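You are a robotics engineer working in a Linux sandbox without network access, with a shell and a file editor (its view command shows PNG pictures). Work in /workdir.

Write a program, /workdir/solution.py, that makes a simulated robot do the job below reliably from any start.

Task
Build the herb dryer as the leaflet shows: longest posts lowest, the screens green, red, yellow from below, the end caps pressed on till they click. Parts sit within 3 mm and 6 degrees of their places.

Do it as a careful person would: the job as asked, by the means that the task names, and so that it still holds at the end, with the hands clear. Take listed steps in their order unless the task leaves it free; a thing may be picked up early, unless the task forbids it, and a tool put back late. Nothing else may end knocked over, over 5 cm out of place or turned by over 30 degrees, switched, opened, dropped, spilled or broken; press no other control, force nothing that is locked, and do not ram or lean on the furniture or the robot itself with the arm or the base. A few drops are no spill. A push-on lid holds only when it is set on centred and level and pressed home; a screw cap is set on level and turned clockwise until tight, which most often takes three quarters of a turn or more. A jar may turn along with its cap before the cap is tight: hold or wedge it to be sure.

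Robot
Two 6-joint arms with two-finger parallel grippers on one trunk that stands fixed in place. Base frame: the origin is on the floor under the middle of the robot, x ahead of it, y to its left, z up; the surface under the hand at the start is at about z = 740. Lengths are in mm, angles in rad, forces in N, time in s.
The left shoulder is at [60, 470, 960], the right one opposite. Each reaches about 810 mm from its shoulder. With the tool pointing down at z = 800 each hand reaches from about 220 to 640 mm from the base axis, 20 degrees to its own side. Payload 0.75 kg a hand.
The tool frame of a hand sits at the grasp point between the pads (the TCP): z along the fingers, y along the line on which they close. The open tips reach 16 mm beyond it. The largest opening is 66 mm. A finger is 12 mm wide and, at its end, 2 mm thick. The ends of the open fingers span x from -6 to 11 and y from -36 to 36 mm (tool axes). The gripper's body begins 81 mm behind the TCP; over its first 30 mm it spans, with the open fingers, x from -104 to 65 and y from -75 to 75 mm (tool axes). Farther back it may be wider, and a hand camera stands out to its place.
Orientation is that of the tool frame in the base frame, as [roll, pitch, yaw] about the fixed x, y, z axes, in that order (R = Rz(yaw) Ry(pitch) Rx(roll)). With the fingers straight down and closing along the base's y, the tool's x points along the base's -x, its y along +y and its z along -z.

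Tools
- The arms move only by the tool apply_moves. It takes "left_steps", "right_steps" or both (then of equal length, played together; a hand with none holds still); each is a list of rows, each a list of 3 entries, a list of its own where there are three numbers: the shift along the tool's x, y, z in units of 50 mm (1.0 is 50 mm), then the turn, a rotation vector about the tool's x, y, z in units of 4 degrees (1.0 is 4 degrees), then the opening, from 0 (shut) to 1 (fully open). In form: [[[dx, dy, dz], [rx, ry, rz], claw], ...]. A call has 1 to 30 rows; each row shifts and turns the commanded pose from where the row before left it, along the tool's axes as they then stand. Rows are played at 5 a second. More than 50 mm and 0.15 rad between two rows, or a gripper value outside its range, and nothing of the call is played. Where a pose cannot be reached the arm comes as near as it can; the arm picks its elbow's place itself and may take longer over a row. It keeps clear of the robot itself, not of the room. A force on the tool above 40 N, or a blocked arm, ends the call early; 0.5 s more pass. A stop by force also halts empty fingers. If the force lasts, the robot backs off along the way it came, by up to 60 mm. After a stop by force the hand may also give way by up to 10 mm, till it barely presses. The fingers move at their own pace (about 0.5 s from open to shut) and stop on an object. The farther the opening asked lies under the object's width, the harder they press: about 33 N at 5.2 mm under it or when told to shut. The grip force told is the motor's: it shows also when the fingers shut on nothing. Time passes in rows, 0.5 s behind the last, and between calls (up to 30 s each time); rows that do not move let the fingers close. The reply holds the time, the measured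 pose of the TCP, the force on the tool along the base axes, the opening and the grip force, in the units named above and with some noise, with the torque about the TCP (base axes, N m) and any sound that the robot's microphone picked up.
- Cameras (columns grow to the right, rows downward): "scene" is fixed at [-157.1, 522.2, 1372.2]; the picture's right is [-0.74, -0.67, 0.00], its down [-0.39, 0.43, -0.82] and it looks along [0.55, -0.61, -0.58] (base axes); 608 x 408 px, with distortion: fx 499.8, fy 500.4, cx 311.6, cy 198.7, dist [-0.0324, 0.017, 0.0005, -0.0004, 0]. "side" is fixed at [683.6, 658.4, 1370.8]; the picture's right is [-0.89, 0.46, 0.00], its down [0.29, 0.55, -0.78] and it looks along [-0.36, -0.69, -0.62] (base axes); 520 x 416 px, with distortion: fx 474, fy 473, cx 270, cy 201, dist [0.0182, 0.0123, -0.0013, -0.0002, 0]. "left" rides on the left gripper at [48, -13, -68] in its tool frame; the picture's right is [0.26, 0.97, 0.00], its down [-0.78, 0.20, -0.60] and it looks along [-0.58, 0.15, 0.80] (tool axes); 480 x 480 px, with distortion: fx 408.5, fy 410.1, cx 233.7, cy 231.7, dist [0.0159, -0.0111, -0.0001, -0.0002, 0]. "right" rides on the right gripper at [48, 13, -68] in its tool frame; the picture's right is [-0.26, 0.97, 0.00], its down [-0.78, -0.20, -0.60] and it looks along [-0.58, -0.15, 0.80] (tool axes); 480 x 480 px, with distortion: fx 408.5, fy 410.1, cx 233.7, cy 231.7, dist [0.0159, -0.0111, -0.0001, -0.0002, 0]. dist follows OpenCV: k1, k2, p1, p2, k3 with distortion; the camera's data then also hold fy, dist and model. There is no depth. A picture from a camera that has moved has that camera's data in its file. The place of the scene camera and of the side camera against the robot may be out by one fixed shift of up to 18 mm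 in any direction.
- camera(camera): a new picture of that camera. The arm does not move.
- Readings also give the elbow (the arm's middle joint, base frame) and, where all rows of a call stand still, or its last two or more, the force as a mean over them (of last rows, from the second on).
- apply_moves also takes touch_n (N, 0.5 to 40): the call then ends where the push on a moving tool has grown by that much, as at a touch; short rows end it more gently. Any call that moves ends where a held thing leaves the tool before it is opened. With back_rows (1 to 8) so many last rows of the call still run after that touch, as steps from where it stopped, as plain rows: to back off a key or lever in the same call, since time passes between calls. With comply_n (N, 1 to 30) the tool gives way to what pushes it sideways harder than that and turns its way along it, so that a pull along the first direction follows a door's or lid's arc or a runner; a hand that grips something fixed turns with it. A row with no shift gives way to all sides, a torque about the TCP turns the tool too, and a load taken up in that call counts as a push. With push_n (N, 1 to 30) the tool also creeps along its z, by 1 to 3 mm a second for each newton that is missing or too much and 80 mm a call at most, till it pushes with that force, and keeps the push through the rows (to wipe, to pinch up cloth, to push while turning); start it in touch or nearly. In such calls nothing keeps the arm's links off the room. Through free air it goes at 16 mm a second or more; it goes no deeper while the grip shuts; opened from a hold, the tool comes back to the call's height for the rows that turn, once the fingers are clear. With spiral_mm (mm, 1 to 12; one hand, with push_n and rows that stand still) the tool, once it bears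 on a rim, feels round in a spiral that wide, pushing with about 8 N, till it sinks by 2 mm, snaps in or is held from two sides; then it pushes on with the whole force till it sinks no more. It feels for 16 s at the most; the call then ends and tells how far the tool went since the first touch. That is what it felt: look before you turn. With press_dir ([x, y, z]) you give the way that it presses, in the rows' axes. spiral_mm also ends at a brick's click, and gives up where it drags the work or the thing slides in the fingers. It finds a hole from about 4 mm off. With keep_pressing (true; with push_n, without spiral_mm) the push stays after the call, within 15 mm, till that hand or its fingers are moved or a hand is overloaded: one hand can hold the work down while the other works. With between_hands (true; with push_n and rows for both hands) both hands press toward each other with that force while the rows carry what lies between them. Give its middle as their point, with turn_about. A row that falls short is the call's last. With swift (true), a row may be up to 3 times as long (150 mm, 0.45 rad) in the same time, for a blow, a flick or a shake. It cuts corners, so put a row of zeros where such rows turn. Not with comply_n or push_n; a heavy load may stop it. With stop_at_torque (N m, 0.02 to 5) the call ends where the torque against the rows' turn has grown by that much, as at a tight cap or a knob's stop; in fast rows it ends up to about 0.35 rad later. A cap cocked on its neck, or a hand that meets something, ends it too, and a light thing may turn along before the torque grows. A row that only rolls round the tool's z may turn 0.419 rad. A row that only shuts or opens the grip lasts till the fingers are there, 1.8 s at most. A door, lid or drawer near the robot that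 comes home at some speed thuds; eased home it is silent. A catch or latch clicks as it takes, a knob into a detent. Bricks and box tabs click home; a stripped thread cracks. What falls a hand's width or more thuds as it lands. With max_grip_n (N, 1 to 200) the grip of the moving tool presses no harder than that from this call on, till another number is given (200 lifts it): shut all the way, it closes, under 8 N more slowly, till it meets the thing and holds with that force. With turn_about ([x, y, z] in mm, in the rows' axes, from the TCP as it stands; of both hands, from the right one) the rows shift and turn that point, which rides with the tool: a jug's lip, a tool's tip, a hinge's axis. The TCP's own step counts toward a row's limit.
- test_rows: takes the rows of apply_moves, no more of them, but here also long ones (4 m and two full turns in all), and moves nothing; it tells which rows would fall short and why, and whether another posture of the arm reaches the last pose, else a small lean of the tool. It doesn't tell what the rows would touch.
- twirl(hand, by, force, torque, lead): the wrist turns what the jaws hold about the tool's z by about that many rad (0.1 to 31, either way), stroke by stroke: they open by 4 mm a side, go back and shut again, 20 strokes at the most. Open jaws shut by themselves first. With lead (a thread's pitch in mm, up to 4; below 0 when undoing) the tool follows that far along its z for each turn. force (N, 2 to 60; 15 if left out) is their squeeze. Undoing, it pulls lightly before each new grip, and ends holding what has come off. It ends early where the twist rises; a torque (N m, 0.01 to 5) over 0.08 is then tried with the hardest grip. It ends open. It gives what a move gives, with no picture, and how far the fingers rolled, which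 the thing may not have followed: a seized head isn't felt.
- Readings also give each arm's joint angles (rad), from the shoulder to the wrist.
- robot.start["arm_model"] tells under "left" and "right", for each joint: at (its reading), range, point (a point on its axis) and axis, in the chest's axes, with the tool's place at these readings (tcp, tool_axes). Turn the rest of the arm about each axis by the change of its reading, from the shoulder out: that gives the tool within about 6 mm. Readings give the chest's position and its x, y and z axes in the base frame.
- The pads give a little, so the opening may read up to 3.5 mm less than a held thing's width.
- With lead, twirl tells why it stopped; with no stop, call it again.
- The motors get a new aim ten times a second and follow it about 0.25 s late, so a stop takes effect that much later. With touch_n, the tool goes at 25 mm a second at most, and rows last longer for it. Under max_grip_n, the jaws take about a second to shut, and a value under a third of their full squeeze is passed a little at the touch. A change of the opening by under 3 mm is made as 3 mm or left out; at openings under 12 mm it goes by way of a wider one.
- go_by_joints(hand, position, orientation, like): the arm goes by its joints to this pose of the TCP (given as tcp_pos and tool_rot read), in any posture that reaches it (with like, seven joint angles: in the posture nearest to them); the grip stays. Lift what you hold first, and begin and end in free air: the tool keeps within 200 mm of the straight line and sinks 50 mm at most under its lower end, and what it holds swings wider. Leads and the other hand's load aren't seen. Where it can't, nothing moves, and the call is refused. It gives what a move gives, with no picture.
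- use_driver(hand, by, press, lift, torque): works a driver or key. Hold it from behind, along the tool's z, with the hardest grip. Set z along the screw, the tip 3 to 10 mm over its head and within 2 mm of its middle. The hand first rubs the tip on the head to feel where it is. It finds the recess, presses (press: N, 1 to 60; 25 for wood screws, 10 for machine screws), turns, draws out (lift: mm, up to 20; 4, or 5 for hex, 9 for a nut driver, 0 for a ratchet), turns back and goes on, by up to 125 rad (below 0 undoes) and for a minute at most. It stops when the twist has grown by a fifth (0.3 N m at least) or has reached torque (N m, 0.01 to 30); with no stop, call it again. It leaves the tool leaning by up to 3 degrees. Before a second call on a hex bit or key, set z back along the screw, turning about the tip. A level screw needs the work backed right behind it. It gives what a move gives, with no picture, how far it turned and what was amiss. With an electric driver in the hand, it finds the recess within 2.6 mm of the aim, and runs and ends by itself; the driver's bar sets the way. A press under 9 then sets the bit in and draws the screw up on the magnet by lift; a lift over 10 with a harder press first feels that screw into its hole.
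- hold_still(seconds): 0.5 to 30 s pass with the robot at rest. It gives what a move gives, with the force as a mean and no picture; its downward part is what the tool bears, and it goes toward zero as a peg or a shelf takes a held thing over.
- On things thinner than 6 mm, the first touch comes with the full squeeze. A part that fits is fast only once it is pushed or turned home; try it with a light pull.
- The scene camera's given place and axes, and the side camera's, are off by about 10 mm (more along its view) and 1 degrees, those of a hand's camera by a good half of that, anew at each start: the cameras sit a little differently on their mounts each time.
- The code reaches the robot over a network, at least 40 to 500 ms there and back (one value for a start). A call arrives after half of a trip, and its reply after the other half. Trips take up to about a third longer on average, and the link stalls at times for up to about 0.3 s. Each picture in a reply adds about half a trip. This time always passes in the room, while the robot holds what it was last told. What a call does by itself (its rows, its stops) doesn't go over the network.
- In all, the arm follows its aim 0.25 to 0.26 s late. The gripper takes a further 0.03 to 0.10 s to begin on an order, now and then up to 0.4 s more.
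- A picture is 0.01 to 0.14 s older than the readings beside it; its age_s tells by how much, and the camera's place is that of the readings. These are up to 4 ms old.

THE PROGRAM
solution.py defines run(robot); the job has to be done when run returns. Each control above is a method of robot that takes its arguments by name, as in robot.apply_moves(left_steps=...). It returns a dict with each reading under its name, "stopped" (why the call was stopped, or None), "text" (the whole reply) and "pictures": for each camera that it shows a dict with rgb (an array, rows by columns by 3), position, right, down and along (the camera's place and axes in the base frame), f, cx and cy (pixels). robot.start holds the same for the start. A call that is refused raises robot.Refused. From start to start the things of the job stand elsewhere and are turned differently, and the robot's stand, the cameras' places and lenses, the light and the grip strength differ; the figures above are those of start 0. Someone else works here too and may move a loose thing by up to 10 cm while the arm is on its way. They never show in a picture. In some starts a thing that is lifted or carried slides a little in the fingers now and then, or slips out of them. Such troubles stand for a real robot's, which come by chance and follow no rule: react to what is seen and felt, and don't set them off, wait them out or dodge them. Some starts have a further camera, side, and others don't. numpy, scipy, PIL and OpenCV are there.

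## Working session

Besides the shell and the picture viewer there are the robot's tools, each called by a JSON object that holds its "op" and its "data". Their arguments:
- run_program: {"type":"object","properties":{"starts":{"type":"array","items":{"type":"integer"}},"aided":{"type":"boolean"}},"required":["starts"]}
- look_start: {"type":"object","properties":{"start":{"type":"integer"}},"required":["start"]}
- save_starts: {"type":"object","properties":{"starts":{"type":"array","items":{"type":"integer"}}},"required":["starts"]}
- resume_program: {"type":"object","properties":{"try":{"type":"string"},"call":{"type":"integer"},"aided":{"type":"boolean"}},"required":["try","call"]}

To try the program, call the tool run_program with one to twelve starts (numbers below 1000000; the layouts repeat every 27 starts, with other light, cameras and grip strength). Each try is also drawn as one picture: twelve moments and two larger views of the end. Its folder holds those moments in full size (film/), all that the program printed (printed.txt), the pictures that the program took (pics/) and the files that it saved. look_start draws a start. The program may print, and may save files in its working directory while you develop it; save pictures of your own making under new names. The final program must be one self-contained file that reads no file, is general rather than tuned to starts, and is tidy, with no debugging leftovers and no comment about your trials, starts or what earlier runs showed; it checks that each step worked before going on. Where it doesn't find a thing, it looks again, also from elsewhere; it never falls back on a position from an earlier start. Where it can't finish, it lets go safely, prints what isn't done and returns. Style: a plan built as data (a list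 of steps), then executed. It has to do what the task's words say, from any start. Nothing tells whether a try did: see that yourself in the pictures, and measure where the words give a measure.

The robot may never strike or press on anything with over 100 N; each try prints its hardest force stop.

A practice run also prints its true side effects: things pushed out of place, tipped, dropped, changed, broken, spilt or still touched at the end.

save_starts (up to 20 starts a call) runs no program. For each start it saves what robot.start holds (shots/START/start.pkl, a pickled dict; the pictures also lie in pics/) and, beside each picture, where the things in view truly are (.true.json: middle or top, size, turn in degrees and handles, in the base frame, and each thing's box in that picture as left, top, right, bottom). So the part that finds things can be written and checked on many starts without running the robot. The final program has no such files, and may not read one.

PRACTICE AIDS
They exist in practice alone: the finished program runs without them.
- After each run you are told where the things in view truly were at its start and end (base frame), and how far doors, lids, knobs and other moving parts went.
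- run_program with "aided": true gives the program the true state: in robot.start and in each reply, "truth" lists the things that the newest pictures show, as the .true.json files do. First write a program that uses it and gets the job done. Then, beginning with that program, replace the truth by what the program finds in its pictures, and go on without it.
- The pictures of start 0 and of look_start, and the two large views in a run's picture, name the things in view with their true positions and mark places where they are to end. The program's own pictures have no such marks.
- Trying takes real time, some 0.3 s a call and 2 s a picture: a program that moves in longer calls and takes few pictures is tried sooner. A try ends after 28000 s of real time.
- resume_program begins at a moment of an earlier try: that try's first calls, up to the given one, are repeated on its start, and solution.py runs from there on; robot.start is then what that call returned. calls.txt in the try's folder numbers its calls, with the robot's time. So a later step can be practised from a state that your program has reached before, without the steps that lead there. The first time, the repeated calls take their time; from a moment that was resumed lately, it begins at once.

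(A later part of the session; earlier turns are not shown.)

{"op": "run_program", "data": {"starts": [155,141,146,157,159,137,158,138,148,152,154,156], "aided": false}}

```text
start 155: the program ran to its end; ended at 1587 s after 847 calls; force stops 0; side effects: none; picture: runs/042_start155/film.png
truly, at the start (base frame, mm): long post middle [540.0, -12.0, 794.0], turned -90.0 degrees; long post middle [460.0, -320.0, 794.0], turned -90.0 degrees; long post middle [380.0, 40.0, 794.0], turned -90.0 degrees; long post middle [460.0, -268.0, 794.0], turned -90.0 degrees; green drying screen middle [360.0, 165.0, 769.0], turned -90.0 degrees; medium post middle [582.0, -315.0, 787.0], turned 173.0 degrees; medium post middle [370.0, -52.0, 787.0], turned 90.0 degrees; medium post middle [534.0, -256.0, 787.0], turned -82.0 degrees; medium post middle [493.0, -16.0, 787.0], turned -112.0 degrees; red drying screen middle [510.0, -445.0, 769.0], turned -90.0 degrees; short post middle [638.0, -269.0, 755.0], turned -93.0 degrees; short post middle [643.0, 46.0, 750.0], turned 92.0 degrees; short post middle [318.0, -273.0, 784.0], turned -139.0 degrees; short post middle [438.0, -22.0, 784.0], turned 74.0 degrees; yellow drying screen middle [510.0, 165.0, 769.0], turned -90.0 degrees; muslin cover middle [360.0, -445.0, 773.0], turned -90.0 degrees
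truly, at the end (base frame, mm): long post middle [506.0, -70.0, 814.0], turned -66.0 degrees; long post middle [415.0, -210.0, 814.0], turned -80.0 degrees; long post middle [414.0, -70.0, 814.0], turned -107.0 degrees; long post middle [507.0, -210.0, 814.0], turned -125.0 degrees; green drying screen middle [461.0, -139.0, 837.0], turned -90.0 degrees; medium post middle [506.0, -69.0, 881.0], turned -153.0 degrees; medium post middle [415.0, -209.0, 881.0], turned -2.0 degrees; medium post middle [414.0, -70.0, 881.0], turned -89.0 degrees; red drying screen middle [461.0, -139.0, 897.0], turned -90.0 degrees; short post middle [414.0, -69.0, 938.0], turned -138.0 degrees; short post middle [416.0, -209.0, 938.0], turned -84.0 degrees; short post middle [507.0, -209.0, 938.0], turned -169.0 degrees; short post middle [506.0, -69.0, 938.0], turned 116.0 degrees; yellow drying screen middle [461.0, -139.0, 943.0], turned -90.0 degrees; muslin cover middle [461.0, -139.0, 965.0], turned -90.0 degrees; end cap middle [507.0, -209.0, 972.0], turned 64.0 degrees
The dryer is built and all four caps have clicked.

start 141: the program ran to its end; ended at 1744 s after 888 calls; force stops 0; side effects: none; picture: runs/042_start141/film.png
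truly, at the start (base frame, mm): long post middle [640.0, 138.0, 794.0], turned -90.0 degrees; long post middle [560.0, -170.0, 794.0], turned -90.0 degrees; long post middle [480.0, 190.0, 794.0], turned -90.0 degrees; long post middle [560.0, -118.0, 794.0], turned -90.0 degrees; green drying screen middle [460.0, 315.0, 769.0], turned -90.0 degrees; medium post middle [748.0, -304.0, 750.0], turned -82.0 degrees; medium post middle [352.0, 108.0, 775.0], turned 174.0 degrees; medium post middle [726.0, -205.0, 775.0], turned 159.0 degrees; medium post middle [402.0, 208.0, 787.0], turned -4.0 degrees; red drying screen middle [610.0, -295.0, 769.0], turned -90.0 degrees; short post middle [693.0, -140.0, 784.0], turned -40.0 degrees; short post middle [718.0, 242.0, 772.0], turned 140.0 degrees; short post middle [392.0, -182.0, 784.0], turned 46.0 degrees; short post middle [597.0, 202.0, 784.0], turned 100.0 degrees; yellow drying screen middle [610.0, 315.0, 769.0], turned -90.0 degrees; muslin cover middle [460.0, -295.0, 773.0], turned -90.0 degrees
truly, at the end (base frame, mm): long post middle [606.0, 80.0, 814.0], turned -96.0 degrees; long post middle [514.0, -60.0, 814.0], turned -80.0 degrees; long post middle [514.0, 80.0, 814.0], turned -95.0 degrees; long post middle [606.0, -60.0, 814.0], turned -37.0 degrees; green drying screen middle [560.0, 10.0, 837.0], turned -90.0 degrees; medium post middle [514.0, -60.0, 881.0], turned -106.0 degrees; medium post middle [514.0, 80.0, 881.0], turned -173.0 degrees; medium post middle [606.0, -60.0, 881.0], turned 162.0 degrees; medium post middle [606.0, 80.0, 881.0], turned 114.0 degrees; red drying screen middle [560.0, 10.0, 897.0], turned -90.0 degrees; short post middle [606.0, -60.0, 938.0], turned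 -23.0 degrees; short post middle [606.0, 80.0, 938.0], turned 129.0 degrees; short post middle [514.0, -60.0, 938.0], turned 26.0 degrees; short post middle [514.0, 80.0, 938.0], turned 151.0 degrees; yellow drying screen middle [560.0, 9.0, 943.0], turned -90.0 degrees; muslin cover middle [560.0, 9.0, 965.0], turned -90.0 degrees
The dryer is built and all four caps have clicked.

start 146: the program ran to its end; ended at 1530 s after 892 calls; force stops 0; side effects: none; picture: runs/042_start146/film.png
truly, at the start (base frame, mm): long post middle [540.0, 38.0, 794.0], turned -90.0 degrees; long post middle [460.0, -270.0, 794.0], turned -90.0 degrees; long post middle [380.0, 90.0, 794.0], turned -90.0 degrees; long post middle [460.0, -218.0, 794.0], turned -90.0 degrees; green drying screen middle [360.0, 215.0, 769.0], turned -90.0 degrees; medium post middle [596.0, -285.0, 787.0], turned 50.0 degrees; medium post middle [571.0, 100.0, 787.0], turned -105.0 degrees; medium post middle [508.0, -251.0, 787.0], turned -166.0 degrees; medium post middle [641.0, 194.0, 750.0], turned -90.0 degrees; red drying screen middle [510.0, -395.0, 769.0], turned -90.0 degrees; short post middle [289.0, -171.0, 784.0], turned -43.0 degrees; short post middle [294.0, 61.0, 784.0], turned -98.0 degrees; short post middle [305.0, -275.0, 784.0], turned 47.0 degrees; short post middle [648.0, 109.0, 750.0], turned 89.0 degrees; yellow drying screen middle [510.0, 215.0, 769.0], turned -90.0 degrees; muslin cover middle [360.0, -395.0, 773.0], turned -90.0 degrees
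truly, at the end (base frame, mm): long post middle [506.0, -20.0, 814.0], turned -102.0 degrees; long post middle [414.0, -160.0, 814.0], turned -83.0 degrees; long post middle [414.0, -20.0, 814.0], turned -90.0 degrees; long post middle [506.0, -160.0, 814.0], turned -118.0 degrees; green drying screen middle [460.0, -90.0, 837.0], turned -90.0 degrees; medium post middle [506.0, -20.0, 881.0], turned 79.0 degrees; medium post middle [414.0, -20.0, 881.0], turned -126.0 degrees; medium post middle [506.0, -160.0, 881.0], turned -167.0 degrees; medium post middle [414.0, -160.0, 881.0], turned -143.0 degrees; red drying screen middle [460.0, -91.0, 897.0], turned -90.0 degrees; short post middle [506.0, -161.0, 938.0], turned -50.0 degrees; short post middle [506.0, -21.0, 938.0], turned -116.0 degrees; short post middle [414.0, -21.0, 938.0], turned 56.0 degrees; short post middle [414.0, -161.0, 938.0], turned -30.0 degrees; yellow drying screen middle [460.0, -91.0, 943.0], turned -90.0 degrees; muslin cover middle [460.0, -91.0, 965.0], turned -90.0 degrees
The dryer is built and all four caps have clicked.

start 157: the program ran to its end; ended at 1355 s after 825 calls; force stops 0; side effects: none; picture: runs/042_start157/film.png
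truly, at the start (base frame, mm): long post middle [540.0, 38.0, 794.0], turned -90.0 degrees; long post middle [460.0, -270.0, 794.0], turned -90.0 degrees; long post middle [380.0, 90.0, 794.0], turned -90.0 degrees; long post middle [460.0, -218.0, 794.0], turned -90.0 degrees; green drying screen middle [360.0, 215.0, 769.0], turned -90.0 degrees; medium post middle [505.0, -215.0, 787.0], turned -97.0 degrees; medium post middle [599.0, 173.0, 787.0], turned -2.0 degrees; medium post middle [283.0, -238.0, 787.0], turned -99.0 degrees; medium post middle [644.0, 68.0, 750.0], turned -93.0 degrees; red drying screen middle [510.0, -395.0, 769.0], turned -90.0 degrees; short post middle [553.0, -288.0, 784.0], turned -33.0 degrees; short post middle [517.0, 105.0, 784.0], turned 175.0 degrees; short post middle [416.0, -237.0, 784.0], turned 12.0 degrees; short post middle [273.0, -11.0, 784.0], turned 70.0 degrees; yellow drying screen middle [510.0, 215.0, 769.0], turned -90.0 degrees; muslin cover middle [360.0, -395.0, 773.0], turned -90.0 degrees
truly, at the end (base frame, mm): long post middle [506.0, -20.0, 814.0], turned -98.0 degrees; long post middle [506.0, -160.0, 814.0], turned -97.0 degrees; long post middle [414.0, -20.0, 814.0], turned -96.0 degrees; long post middle [414.0, -160.0, 814.0], turned -87.0 degrees; green drying screen middle [460.0, -90.0, 837.0], turned -90.0 degrees; medium post middle [506.0, -160.0, 881.0], turned -139.0 degrees; medium post middle [506.0, -20.0, 881.0], turned -33.0 degrees; medium post middle [413.0, -20.0, 881.0], turned -98.0 degrees; medium post middle [414.0, -160.0, 881.0], turned 155.0 degrees; red drying screen middle [459.0, -90.0, 897.0], turned -90.0 degrees; short post middle [505.0, -160.0, 938.0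], turned -39.0 degrees; short post middle [413.0, -20.0, 938.0], turned -154.0 degrees; short post middle [413.0, -160.0, 938.0], turned 10.0 degrees; short post middle [505.0, -20.0, 938.0], turned -20.0 degrees; yellow drying screen middle [459.0, -90.0, 943.0], turned -90.0 degrees; muslin cover middle [459.0, -89.0, 965.0], turned -90.0 degrees
The dryer is built and all four caps have clicked.

start 159: the program ran to its end; ended at 1815 s after 837 calls; force stops 0; side effects: none; picture: runs/042_start159/film.png
truly, at the start (base frame, mm): long post middle [540.0, -12.0, 794.0], turned -90.0 degrees; long post middle [460.0, -320.0, 794.0], turned -90.0 degrees; long post middle [380.0, 40.0, 794.0], turned -90.0 degrees; long post middle [460.0, -268.0, 794.0], turned -90.0 degrees; green drying screen middle [360.0, 165.0, 769.0], turned -90.0 degrees; medium post middle [597.0, -333.0, 787.0], turned -94.0 degrees; medium post middle [305.0, -28.0, 787.0], turned 174.0 degrees; medium post middle [417.0, -308.0, 787.0], turned 154.0 degrees; medium post middle [641.0, 85.0, 750.0], turned 88.0 degrees; red drying screen middle [510.0, -445.0, 769.0], turned -90.0 degrees; short post middle [306.0, -314.0, 784.0], turned 132.0 degrees; short post middle [326.0, 17.0, 784.0], turned 52.0 degrees; short post middle [358.0, -296.0, 784.0], turned -106.0 degrees; short post middle [274.0, 176.0, 784.0], turned 6.0 degrees; yellow drying screen middle [510.0, 165.0, 769.0], turned -90.0 degrees; muslin cover middle [360.0, -445.0, 773.0], turned -90.0 degrees
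truly, at the end (base frame, mm): long post middle [506.0, -70.0, 814.0], turned -99.0 degrees; long post middle [414.0, -210.0, 814.0], turned -68.0 degrees; long post middle [414.0, -70.0, 814.0], turned -97.0 degrees; long post middle [506.0, -210.0, 814.0], turned -128.0 degrees; green drying screen middle [460.0, -140.0, 837.0], turned -90.0 degrees; medium post middle [686.0, -144.0, 750.0], turned -180.0 degrees; medium post middle [506.0, -70.0, 881.0], turned 152.0 degrees; medium post middle [506.0, -210.0, 881.0], turned 164.0 degrees; medium post middle [413.0, -70.0, 881.0], turned 137.0 degrees; red drying screen middle [510.0, -445.0, 769.0], turned -90.0 degrees; short post middle [306.0, -314.0, 784.0], turned 131.0 degrees; short post middle [326.0, 17.0, 784.0], turned 52.0 degrees; short post middle [358.0, -296.0, 784.0], turned -106.0 degrees; short post middle [274.0, 176.0, 784.0], turned 6.0 degrees; yellow drying screen middle [510.0, 165.0, 769.0], turned -90.0 degrees; muslin cover middle [360.0, -445.0, 773.0], turned -90.0 degrees
fit medium post: something fell
fit medium post: no hand can bring the medium post to its place
fit medium post: no hand can bring the medium post to its place
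fit medium post: no hand can bring the medium post to its place
fit medium post: no hand can bring the medium post to its place
fit medium post: no hand can bring the medium post to its place
Not done: fit medium post, fit red screen, fit short post, fit short post, fit short post, fit short post, fit yellow screen, fit muslin cover, fit end cap, press end cap, fit end cap, press end cap, fit end cap, press end cap, fit end cap, press end cap, inspect

start 137: the program ran to its end; ended at 1330 s after 816 calls; force stops 0; side effects: none; picture: runs/042_start137/film.png
truly, at the start (base frame, mm): long post middle [590.0, -12.0, 794.0], turned -90.0 degrees; long post middle [510.0, -320.0, 794.0], turned -90.0 degrees; long post middle [430.0, 40.0, 794.0], turned -90.0 degrees; long post middle [510.0, -268.0, 794.0], turned -90.0 degrees; green drying screen middle [410.0, 165.0, 769.0], turned -90.0 degrees; medium post middle [352.0, -256.0, 787.0], turned -18.0 degrees; medium post middle [322.0, 38.0, 787.0], turned 113.0 degrees; medium post middle [639.0, -278.0, 787.0], turned -51.0 degrees; medium post middle [323.0, 116.0, 787.0], turned -38.0 degrees; red drying screen middle [560.0, -445.0, 769.0], turned -90.0 degrees; short post middle [360.0, -302.0, 784.0], turned 104.0 degrees; short post middle [554.0, 34.0, 784.0], turned 171.0 degrees; short post middle [553.0, -320.0, 784.0], turned -152.0 degrees; short post middle [320.0, -64.0, 784.0], turned -107.0 degrees; yellow drying screen middle [560.0, 165.0, 769.0], turned -90.0 degrees; muslin cover middle [410.0, -445.0, 773.0], turned -90.0 degrees
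truly, at the end (base frame, mm): long post middle [556.0, -70.0, 814.0], turned -89.0 degrees; long post middle [464.0, -210.0, 814.0], turned -78.0 degrees; long post middle [464.0, -70.0, 814.0], turned -90.0 degrees; long post middle [556.0, -210.0, 814.0], turned -131.0 degrees; green drying screen middle [511.0, -140.0, 837.0], turned -90.0 degrees; medium post middle [464.0, -210.0, 881.0], turned -71.0 degrees; medium post middle [464.0, -70.0, 881.0], turned 105.0 degrees; medium post middle [556.0, -210.0, 881.0], turned -63.0 degrees; medium post middle [556.0, -70.0, 881.0], turned -62.0 degrees; red drying screen middle [509.0, -140.0, 897.0], turned -90.0 degrees; short post middle [464.0, -210.0, 938.0], turned 106.0 degrees; short post middle [463.0, -70.0, 938.0], turned 132.0 degrees; short post middle [556.0, -210.0, 938.0], turned -152.0 degrees; short post middle [556.0, -70.0, 938.0], turned -128.0 degrees; yellow drying screen middle [510.0, -139.0, 943.0], turned -90.0 degrees; muslin cover middle [510.0, -139.0, 965.0], turned -90.0 degrees
The dryer is built and all four caps have clicked.

start 158: the program ran to its end; ended at 1452 s after 840 calls; force stops 0; side effects: none; picture: runs/042_start158/film.png
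truly, at the start (base frame, mm): long post middle [590.0, -12.0, 794.0], turned -90.0 degrees; long post middle [510.0, -320.0, 794.0], turned -90.0 degrees; long post middle [430.0, 40.0, 794.0], turned -90.0 degrees; long post middle [510.0, -268.0, 794.0], turned -90.0 degrees; green drying screen middle [410.0, 165.0, 769.0], turned -90.0 degrees; medium post middle [652.0, -465.0, 787.0], turned -55.0 degrees; medium post middle [644.0, 6.0, 787.0], turned 109.0 degrees; medium post middle [357.0, -328.0, 787.0], turned 103.0 degrees; medium post middle [651.0, 137.0, 787.0], turned 58.0 degrees; red drying screen middle [560.0, -445.0, 769.0], turned -90.0 degrees; short post middle [343.0, -225.0, 784.0], turned -62.0 degrees; short post middle [325.0, 182.0, 784.0], turned -7.0 degrees; short post middle [648.0, -286.0, 784.0], turned 141.0 degrees; short post middle [669.0, -37.0, 772.0], turned 38.0 degrees; yellow drying screen middle [560.0, 165.0, 769.0], turned -90.0 degrees; muslin cover middle [410.0, -445.0, 773.0], turned -90.0 degrees
truly, at the end (base frame, mm): long post middle [556.0, -70.0, 814.0], turned -88.0 degrees; long post middle [464.0, -210.0, 814.0], turned -74.0 degrees; long post middle [464.0, -70.0, 814.0], turned -107.0 degrees; long post middle [557.0, -210.0, 814.0], turned -126.0 degrees; green drying screen middle [511.0, -140.0, 837.0], turned -90.0 degrees; medium post middle [556.0, -210.0, 881.0], turned -22.0 degrees; medium post middle [556.0, -70.0, 881.0], turned 96.0 degrees; medium post middle [464.0, -210.0, 881.0], turned 111.0 degrees; medium post middle [465.0, -70.0, 881.0], turned 36.0 degrees; red drying screen middle [510.0, -140.0, 897.0], turned -90.0 degrees; short post middle [464.0, -211.0, 938.0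], turned -48.0 degrees; short post middle [556.0, -71.0, 938.0], turned -37.0 degrees; short post middle [556.0, -211.0, 938.0], turned 114.0 degrees; short post middle [464.0, -71.0, 938.0], turned 35.0 degrees; yellow drying screen middle [510.0, -141.0, 943.0], turned -90.0 degrees; muslin cover middle [510.0, -141.0, 965.0], turned -90.0 degrees
The dryer is built and all four caps have clicked.

start 138: the program ran to its end; ended at 1502 s after 842 calls; force stops 0; side effects: none; picture: runs/042_start138/film.png
truly, at the start (base frame, mm): long post middle [540.0, 38.0, 794.0], turned -90.0 degrees; long post middle [460.0, -270.0, 794.0], turned -90.0 degrees; long post middle [380.0, 90.0, 794.0], turned -90.0 degrees; long post middle [460.0, -218.0, 794.0], turned -90.0 degrees; green drying screen middle [360.0, 215.0, 769.0], turned -90.0 degrees; medium post middle [309.0, -252.0, 787.0], turned -154.0 degrees; medium post middle [554.0, 107.0, 787.0], turned 80.0 degrees; medium post middle [495.0, -247.0, 787.0], turned -16.0 degrees; medium post middle [648.0, 104.0, 750.0], turned 96.0 degrees; red drying screen middle [510.0, -395.0, 769.0], turned -90.0 degrees; short post middle [371.0, -207.0, 784.0], turned -53.0 degrees; short post middle [275.0, 124.0, 784.0], turned 30.0 degrees; short post middle [399.0, -267.0, 784.0], turned -18.0 degrees; short post middle [337.0, 60.0, 784.0], turned -18.0 degrees; yellow drying screen middle [510.0, 215.0, 769.0], turned -90.0 degrees; muslin cover middle [360.0, -395.0, 773.0], turned -90.0 degrees
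truly, at the end (base frame, mm): long post middle [506.0, -20.0, 814.0], turned -105.0 degrees; long post middle [414.0, -160.0, 814.0], turned -69.0 degrees; long post middle [414.0, -20.0, 814.0], turned -100.0 degrees; long post middle [506.0, -160.0, 814.0], turned -11.0 degrees; green drying screen middle [460.0, -90.0, 837.0], turned -90.0 degrees; medium post middle [415.0, -20.0, 881.0], turned -144.0 degrees; medium post middle [506.0, -20.0, 881.0], turned 106.0 degrees; medium post middle [506.0, -160.0, 881.0], turned -7.0 degrees; medium post middle [415.0, -160.0, 881.0], turned 38.0 degrees; red drying screen middle [461.0, -90.0, 897.0], turned -90.0 degrees; short post middle [506.0, -160.0, 938.0], turned -19.0 degrees; short post middle [506.0, -19.0, 938.0], turned -45.0 degrees; short post middle [415.0, -160.0, 938.0], turned -1.0 degrees; short post middle [415.0, -20.0, 938.0], turned -23.0 degrees; yellow drying screen middle [460.0, -90.0, 943.0], turned -90.0 degrees; muslin cover middle [460.0, -90.0, 965.0], turned -90.0 degrees
The dryer is built and all four caps have clicked.

start 148: the program ran to its end; ended at 1646 s after 892 calls; force stops 0; side effects: none; picture: runs/042_start148/film.png
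truly, at the start (base frame, mm): long post middle [540.0, 38.0, 794.0], turned -90.0 degrees; long post middle [460.0, -270.0, 794.0], turned -90.0 degrees; long post middle [380.0, 90.0, 794.0], turned -90.0 degrees; long post middle [460.0, -218.0, 794.0], turned -90.0 degrees; green drying screen middle [360.0, 215.0, 769.0], turned -90.0 degrees; medium post middle [349.0, -289.0, 787.0], turned 17.0 degrees; medium post middle [284.0, 49.0, 787.0], turned 53.0 degrees; medium post middle [311.0, -240.0, 787.0], turned -122.0 degrees; medium post middle [615.0, 78.0, 775.0], turned -151.0 degrees; red drying screen middle [510.0, -395.0, 769.0], turned -90.0 degrees; short post middle [287.0, -159.0, 784.0], turned 113.0 degrees; short post middle [649.0, 124.0, 750.0], turned 93.0 degrees; short post middle [602.0, -377.0, 784.0], turned 178.0 degrees; short post middle [580.0, 39.0, 784.0], turned 179.0 degrees; yellow drying screen middle [510.0, 215.0, 769.0], turned -90.0 degrees; muslin cover middle [360.0, -395.0, 773.0], turned -90.0 degrees
truly, at the end (base frame, mm): long post middle [506.0, -20.0, 814.0], turned -103.0 degrees; long post middle [414.0, -160.0, 814.0], turned -79.0 degrees; long post middle [414.0, -20.0, 814.0], turned -95.0 degrees; long post middle [506.0, -160.0, 814.0], turned -121.0 degrees; green drying screen middle [460.0, -90.0, 837.0], turned -90.0 degrees; medium post middle [506.0, -160.0, 881.0], turned 14.0 degrees; medium post middle [415.0, -20.0, 881.0], turned 34.0 degrees; medium post middle [414.0, -160.0, 881.0], turned -130.0 degrees; medium post middle [507.0, -20.0, 881.0], turned -148.0 degrees; red drying screen middle [460.0, -90.0, 897.0], turned -91.0 degrees; short post middle [415.0, -19.0, 938.0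], turned 112.0 degrees; short post middle [414.0, -159.0, 938.0], turned 73.0 degrees; short post middle [506.0, -160.0, 938.0], turned -152.0 degrees; short post middle [507.0, -20.0, 938.0], turned 180.0 degrees; yellow drying screen middle [460.0, -89.0, 943.0], turned -90.0 degrees; muslin cover middle [460.0, -89.0, 965.0], turned -90.0 degrees
fit short post: the short post is not where it was seen
The dryer is built and all four caps have clicked.

start 152: the program ran to its end; ended at 1571 s after 924 calls; force stops 0; side effects: none; picture: runs/042_start152/film.png
truly, at the start (base frame, mm): long post middle [590.0, 88.0, 794.0], turned -90.0 degrees; long post middle [510.0, -220.0, 794.0], turned -90.0 degrees; long post middle [430.0, 140.0, 794.0], turned -90.0 degrees; long post middle [510.0, -168.0, 794.0], turned -90.0 degrees; green drying screen middle [410.0, 265.0, 769.0], turned -90.0 degrees; medium post middle [698.0, -299.0, 750.0], turned -87.0 degrees; medium post middle [371.0, 80.0, 787.0], turned -59.0 degrees; medium post middle [332.0, -138.0, 787.0], turned 176.0 degrees; medium post middle [632.0, 135.0, 787.0], turned -92.0 degrees; red drying screen middle [560.0, -345.0, 769.0], turned -90.0 degrees; short post middle [644.0, -274.0, 784.0], turned -15.0 degrees; short post middle [535.0, 159.0, 784.0], turned 164.0 degrees; short post middle [622.0, -227.0, 784.0], turned 110.0 degrees; short post middle [340.0, 137.0, 784.0], turned -29.0 degrees; yellow drying screen middle [560.0, 265.0, 769.0], turned -90.0 degrees; muslin cover middle [410.0, -345.0, 773.0], turned -90.0 degrees
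truly, at the end (base frame, mm): long post middle [556.0, 30.0, 814.0], turned -98.0 degrees; long post middle [556.0, -110.0, 814.0], turned -89.0 degrees; long post middle [464.0, 30.0, 814.0], turned -94.0 degrees; long post middle [464.0, -110.0, 814.0], turned -80.0 degrees; green drying screen middle [510.0, -40.0, 837.0], turned -90.0 degrees; medium post middle [464.0, -110.0, 881.0], turned -85.0 degrees; medium post middle [556.0, -110.0, 881.0], turned -93.0 degrees; medium post middle [464.0, 30.0, 881.0], turned -165.0 degrees; medium post middle [556.0, 30.0, 881.0], turned -88.0 degrees; red drying screen middle [510.0, -40.0, 897.0], turned -90.0 degrees; short post middle [555.0, 30.0, 938.0], turned 37.0 degrees; short post middle [463.0, 30.0, 938.0], turned -153.0 degrees; short post middle [464.0, -110.0, 938.0], turned 129.0 degrees; short post middle [556.0, -110.0, 938.0], turned -59.0 degrees; yellow drying screen middle [510.0, -40.0, 943.0], turned -90.0 degrees; muslin cover middle [510.0, -39.0, 965.0], turned -90.0 degrees
The dryer is built and all four caps have clicked.

start 154: the program ran to its end; ended at 1573 s after 858 calls; force stops 0; side effects: none; picture: runs/042_start154/film.png
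truly, at the start (base frame, mm): long post middle [540.0, 38.0, 794.0], turned -90.0 degrees; long post middle [460.0, -270.0, 794.0], turned -90.0 degrees; long post middle [380.0, 90.0, 794.0], turned -90.0 degrees; long post middle [460.0, -218.0, 794.0], turned -90.0 degrees; green drying screen middle [360.0, 215.0, 769.0], turned -90.0 degrees; medium post middle [636.0, -235.0, 775.0], turned -21.0 degrees; medium post middle [594.0, 158.0, 787.0], turned -144.0 degrees; medium post middle [367.0, -243.0, 787.0], turned 90.0 degrees; medium post middle [326.0, 24.0, 787.0], turned 80.0 degrees; red drying screen middle [510.0, -395.0, 769.0], turned -90.0 degrees; short post middle [644.0, -342.0, 750.0], turned -86.0 degrees; short post middle [600.0, 81.0, 784.0], turned -54.0 degrees; short post middle [295.0, -211.0, 784.0], turned -37.0 degrees; short post middle [274.0, 41.0, 784.0], turned -91.0 degrees; yellow drying screen middle [510.0, 215.0, 769.0], turned -90.0 degrees; muslin cover middle [360.0, -395.0, 773.0], turned -90.0 degrees
truly, at the end (base frame, mm): long post middle [506.0, -20.0, 814.0], turned -102.0 degrees; long post middle [414.0, -160.0, 814.0], turned -78.0 degrees; long post middle [414.0, -20.0, 814.0], turned -93.0 degrees; long post middle [506.0, -160.0, 814.0], turned -122.0 degrees; green drying screen middle [460.0, -90.0, 837.0], turned -90.0 degrees; medium post middle [506.0, -20.0, 881.0], turned 5.0 degrees; medium post middle [414.0, -20.0, 881.0], turned 172.0 degrees; medium post middle [414.0, -160.0, 881.0], turned 95.0 degrees; medium post middle [507.0, -160.0, 881.0], turned 36.0 degrees; red drying screen middle [460.0, -90.0, 897.0], turned -90.0 degrees; short post middle [414.0, -160.0, 938.0],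 turned -159.0 degrees; short post middle [506.0, -19.0, 938.0], turned -70.0 degrees; short post middle [414.0, -20.0, 938.0], turned -31.0 degrees; short post middle [506.0, -159.0, 938.0], turned 180.0 degrees; yellow drying screen middle [460.0, -90.0, 943.0], turned -90.0 degrees; muslin cover middle [460.0, -90.0, 965.0], turned -90.0 degrees
The dryer is built and all four caps have clicked.

start 156: the program ran to its end; ended at 1710 s after 850 calls; force stops 0; side effects: none; picture: runs/042_start156/film.png
truly, at the start (base frame, mm): long post middle [540.0, 38.0, 794.0], turned -90.0 degrees; long post middle [460.0, -270.0, 794.0], turned -90.0 degrees; long post middle [380.0, 90.0, 794.0], turned -90.0 degrees; long post middle [460.0, -218.0, 794.0], turned -90.0 degrees; green drying screen middle [360.0, 215.0, 769.0], turned -90.0 degrees; medium post middle [339.0, -281.0, 787.0], turned -163.0 degrees; medium post middle [581.0, 79.0, 787.0], turned -4.0 degrees; medium post middle [596.0, -349.0, 787.0], turned 55.0 degrees; medium post middle [649.0, 213.0, 750.0], turned 91.0 degrees; red drying screen middle [510.0, -395.0, 769.0], turned -90.0 degrees; short post middle [594.0, -245.0, 784.0], turned -2.0 degrees; short post middle [444.0, 101.0, 784.0], turned 71.0 degrees; short post middle [641.0, -316.0, 750.0], turned -94.0 degrees; short post middle [306.0, 104.0, 784.0], turned -144.0 degrees; yellow drying screen middle [510.0, 215.0, 769.0], turned -90.0 degrees; muslin cover middle [360.0, -395.0, 773.0], turned -90.0 degrees
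truly, at the end (base frame, mm): long post middle [506.0, -20.0, 814.0], turned -94.0 degrees; long post middle [414.0, -160.0, 814.0], turned -78.0 degrees; long post middle [414.0, -20.0, 814.0], turned -96.0 degrees; long post middle [506.0, -160.0, 814.0], turned -133.0 degrees; green drying screen middle [460.0, -91.0, 837.0], turned -90.0 degrees; medium post middle [414.0, -21.0, 881.0], turned -148.0 degrees; medium post middle [506.0, -21.0, 881.0], turned -18.0 degrees; medium post middle [506.0, -160.0, 881.0], turned 80.0 degrees; medium post middle [414.0, -161.0, 881.0], turned 99.0 degrees; red drying screen middle [460.0, -91.0, 897.0], turned -90.0 degrees; short post middle [506.0, -160.0, 938.0], turned -21.0 degrees; short post middle [414.0, -20.0, 938.0], turned 97.0 degrees; short post middle [414.0, -161.0, 938.0], turned 150.0 degrees; short post middle [506.0, -20.0, 938.0], turned -169.0 degrees; yellow drying screen middle [460.0, -90.0, 943.0], turned -90.0 degrees; muslin cover middle [460.0, -90.0, 965.0], turned -90.0 degrees
The dryer is built and all four caps have clicked.
```

```bash
cd /workdir; cmp solution.py exp/final_d.py && echo same; ls runs | tail -15; cat runs/042_start159/printed.txt | tail -40; wc -l solution.py mod/*
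```

```text
same
039_start128
040_start128
041_start128
042_start137
042_start138
042_start141
042_start146
042_start148
042_start152
042_start154
042_start155
042_start156
042_start157
042_start158
042_start159
fit medium post: something fell
fit medium post: no hand can bring the medium post to its place
fit medium post: no hand can bring the medium post to its place
fit medium post: no hand can bring the medium post to its place
fit medium post: no hand can bring the medium post to its place
fit medium post: no hand can bring the medium post to its place
Not done: fit medium post, fit red screen, fit short post, fit short post, fit short post, fit short post, fit yellow screen, fit muslin cover, fit end cap, press end cap, fit end cap, press end cap, fit end cap, press end cap, fit end cap, press end cap, inspect
  2141 solution.py
   139 mod/a_geom.py
   112 mod/a_shapes.py
   197 mod/b_kit.py
   193 mod/c_arm.py
   175 mod/d_vision.py
   153 mod/d_xcalib.py
    89 mod/e_plan.py
   356 mod/f_site.py
   308 mod/g_hand.py
   164 mod/h_choose.py
   277 mod/i_job.py
     8 mod/z_main.py
  4312 total
```

```bash
cd /workdir; ls runs/042_start159 runs/042_start159/pics | head -150
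```

```text
run 027 verified in pics: 12/12 with final_a. 110 stop = free air, elbow straight (q2=0.28). Plan: vantages q2>0.5 -> final_b, re-run 112-126. log.pkl files lost in restart
solution.py = final_b (elbow limit); run 029 = unaided 112-123
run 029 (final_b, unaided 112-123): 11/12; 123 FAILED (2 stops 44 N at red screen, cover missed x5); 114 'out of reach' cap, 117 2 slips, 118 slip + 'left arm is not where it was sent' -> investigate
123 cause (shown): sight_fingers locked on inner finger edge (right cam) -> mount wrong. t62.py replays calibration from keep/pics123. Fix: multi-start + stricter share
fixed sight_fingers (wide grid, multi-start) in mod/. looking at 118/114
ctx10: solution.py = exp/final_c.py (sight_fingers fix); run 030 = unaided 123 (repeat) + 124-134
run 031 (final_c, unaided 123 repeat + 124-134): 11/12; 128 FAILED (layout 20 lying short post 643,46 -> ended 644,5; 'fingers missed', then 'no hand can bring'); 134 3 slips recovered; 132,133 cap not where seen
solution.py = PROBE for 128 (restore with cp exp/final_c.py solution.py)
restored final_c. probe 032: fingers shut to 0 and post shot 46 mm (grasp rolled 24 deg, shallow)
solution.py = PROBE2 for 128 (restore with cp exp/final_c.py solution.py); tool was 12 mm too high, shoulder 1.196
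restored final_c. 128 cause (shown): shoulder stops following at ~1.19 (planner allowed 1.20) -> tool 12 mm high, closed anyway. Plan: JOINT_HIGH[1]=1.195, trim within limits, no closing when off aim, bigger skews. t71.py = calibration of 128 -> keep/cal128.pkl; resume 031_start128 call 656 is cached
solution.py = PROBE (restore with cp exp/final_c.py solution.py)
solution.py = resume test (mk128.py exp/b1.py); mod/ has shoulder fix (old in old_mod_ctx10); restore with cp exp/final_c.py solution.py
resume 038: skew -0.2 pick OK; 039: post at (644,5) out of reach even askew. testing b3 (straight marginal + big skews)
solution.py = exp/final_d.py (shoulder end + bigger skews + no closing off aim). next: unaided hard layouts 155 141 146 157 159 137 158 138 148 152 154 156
runs/042_start159:
calls.txt
film
film.png
pics
printed.txt
solution.py

runs/042_start159/pics:
000_left.json
000_left.png
000_right.json
000_right.png
000_scene.json
000_scene.png
000_side.json
000_side.png
008_left.json
008_left.png
013_left.json
013_left.png
017_left.json
017_left.png
021_left.json
021_left.png
025_left.json
025_left.png
029_left.json
029_left.png
033_left.json
033_left.png
037_left.json
037_left.png
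041_left.json
041_left.png
048_right.json
048_right.png
052_right.json
052_right.png
056_right.json
056_right.png
061_right.json
061_right.png
066_right.json
066_right.png
070_right.json
070_right.png
074_right.json
074_right.png
078_right.json
078_right.png
086_left.json
086_left.png
090_left.json
090_left.png
093_left.json
093_left.png
097_left.json
097_left.png
100_left.json
100_left.png
106_right.json
106_right.png
110_right.json
110_right.png
113_right.json
113_right.png
117_right.json
117_right.png
120_right.json
120_right.png
124_right.json
124_right.png
127_right.json
127_right.png
133_left.json
133_left.png
137_left.json
137_left.png
143_right.json
143_right.png
146_right.json
146_right.png
151_right.json
151_right.png
154_right.json
154_right.png
160_left.json
160_left.png
163_left.json
163_left.png
168_left.json
168_left.png
171_left.json
171_left.png
174_left.json
174_left.png
178_left.json
178_left.png
183_right.json
183_right.png
186_right.json
186_right.png
190_right.json
190_right.png
193_right.json
193_right.png
196_right.json
196_right.png
199_right.json
199_right.png
203_right.json
203_right.png
206_right.json
206_right.png
212_left.json
212_left.png
215_left.json
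215_left.png
222_right.json
222_right.png
232_right.json
232_right.png
237_right.json
237_right.png
244_right.json
244_right.png
248_right.json
248_right.png
255_right.json
255_right.png
265_right.json
265_right.png
269_right.json
269_right.png
276_right.json
276_right.png
280_right.json
280_right.png
287_right.json
287_right.png
294_right.json
294_right.png
298_right.json
298_right.png
304_right.json
304_right.png
308_right.json
308_right.png
315_right.json
```

```bash
cd /workdir; mkdir -p keep/pics159; cp -r runs/042_start159/pics/* keep/pics159/; cp runs/042_start159/calls.txt keep/calls159.txt; cat t66.py; tail -60 runs/042_start159/calls.txt | cut -c1-200; ls runs/042_start159/film
cat > caps42.py <<'E'
import cv2,numpy as np,sys
R=sys.argv[1]; S=sys.argv[2:]
tiles=[]
for s in S:
    im=cv2.imread(f'runs/{R}_start{s}/film.png')
    t=cv2.resize(im[400:600,960:1280][20:180,60:260],None,fx=2.4,fy=2.4,interpolation=cv2.INTER_CUBIC)
    cv2.putText(t,s,(5,25),0,0.9,(0,0,255),2); tiles.append(t)
while len(tiles)%4: tiles.append(np.zeros_like(tiles[0]))
cv2.imwrite('v/caps.png',np.vstack([np.hstack(tiles[i:i+4]) for i in range(0,len(tiles),4)]))
E
python caps42.py 042 155 141 146 157 159 137 158 138 148 152 154 156
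```

```text
import glob,json,os,sys
run,d,t0,t1=sys.argv[1],sys.argv[2],float(sys.argv[3]),float(sys.argv[4])
calls=[l.split() for l in open(f'runs/{run}/calls.txt')]
pics=sorted(glob.glob(d+'/*.json'),key=lambda p:int(os.path.basename(p).split('_')[0]))
pics=iter([p for p in pics if not os.path.basename(p).startswith('000')]); line=''
for c in calls:
    if len(c)<4 or not c[0].isdigit(): continue
    if c[3]=='camera':
        p=next(pics); j=json.load(open(p))
        if t0<float(c[1])<t1: print(line,'|',c[0],os.path.basename(p)[:-5],j['position'],[round(x,2) for x in j['along']])
        line=''
    else: line+=' %s:%s'%(c[1],c[3][0])
778 1685.7 s camera
779 1690.4 s apply_moves
780 1691.4 s apply_moves
781 1692.8 s hold_still
782 1693.0 s camera
783 1704.7 s hold_still
784 1706.0 s hold_still
785 1709.8 s apply_moves
786 1711.7 s apply_moves
787 1714.8 s apply_moves
788 1716.2 s hold_still
789 1716.4 s camera
790 1719.6 s apply_moves
791 1721.0 s hold_still
792 1721.3 s camera
793 1724.2 s apply_moves
794 1725.7 s hold_still
795 1725.9 s camera
796 1729.0 s apply_moves
797 1730.5 s hold_still
798 1730.7 s camera
799 1733.3 s apply_moves
800 1734.7 s hold_still
801 1735.0 s camera
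802 1738.9 s apply_moves
803 1740.0 s apply_moves
804 1743.8 s apply_moves
805 1745.3 s hold_still
806 1745.5 s camera
807 1748.1 s apply_moves
808 1749.5 s hold_still
809 1749.8 s camera
810 1753.5 s apply_moves
811 1755.0 s hold_still
812 1755.2 s camera
813 1758.5 s apply_moves
814 1760.0 s hold_still
815 1760.2 s camera
816 1764.2 s apply_moves
817 1765.7 s hold_still
818 1765.9 s camera
819 1769.5 s apply_moves
820 1770.9 s hold_still
821 1771.2 s camera
822 1777.3 s apply_moves
823 1778.8 s hold_still
824 1779.0 s camera
825 1780.4 s apply_moves
826 1783.4 s apply_moves
827 1784.8 s hold_still
828 1785.1 s camera
829 1789.8 s apply_moves
830 1791.2 s hold_still
831 1791.5 s camera
832 1796.2 s apply_moves
833 1797.7 s hold_still
834 1797.9 s camera
835 1809.3 s hold_still
836 1810.5 s hold_still
837 1815.1 s apply_moves
00_0s.png
01_42s.png
02_95s.png
03_144s.png
04_232s.png
05_381s.png
06_585s.png
07_907s.png
08_1094s.png
09_1294s.png
10_1595s.png
11_1815s.png
```

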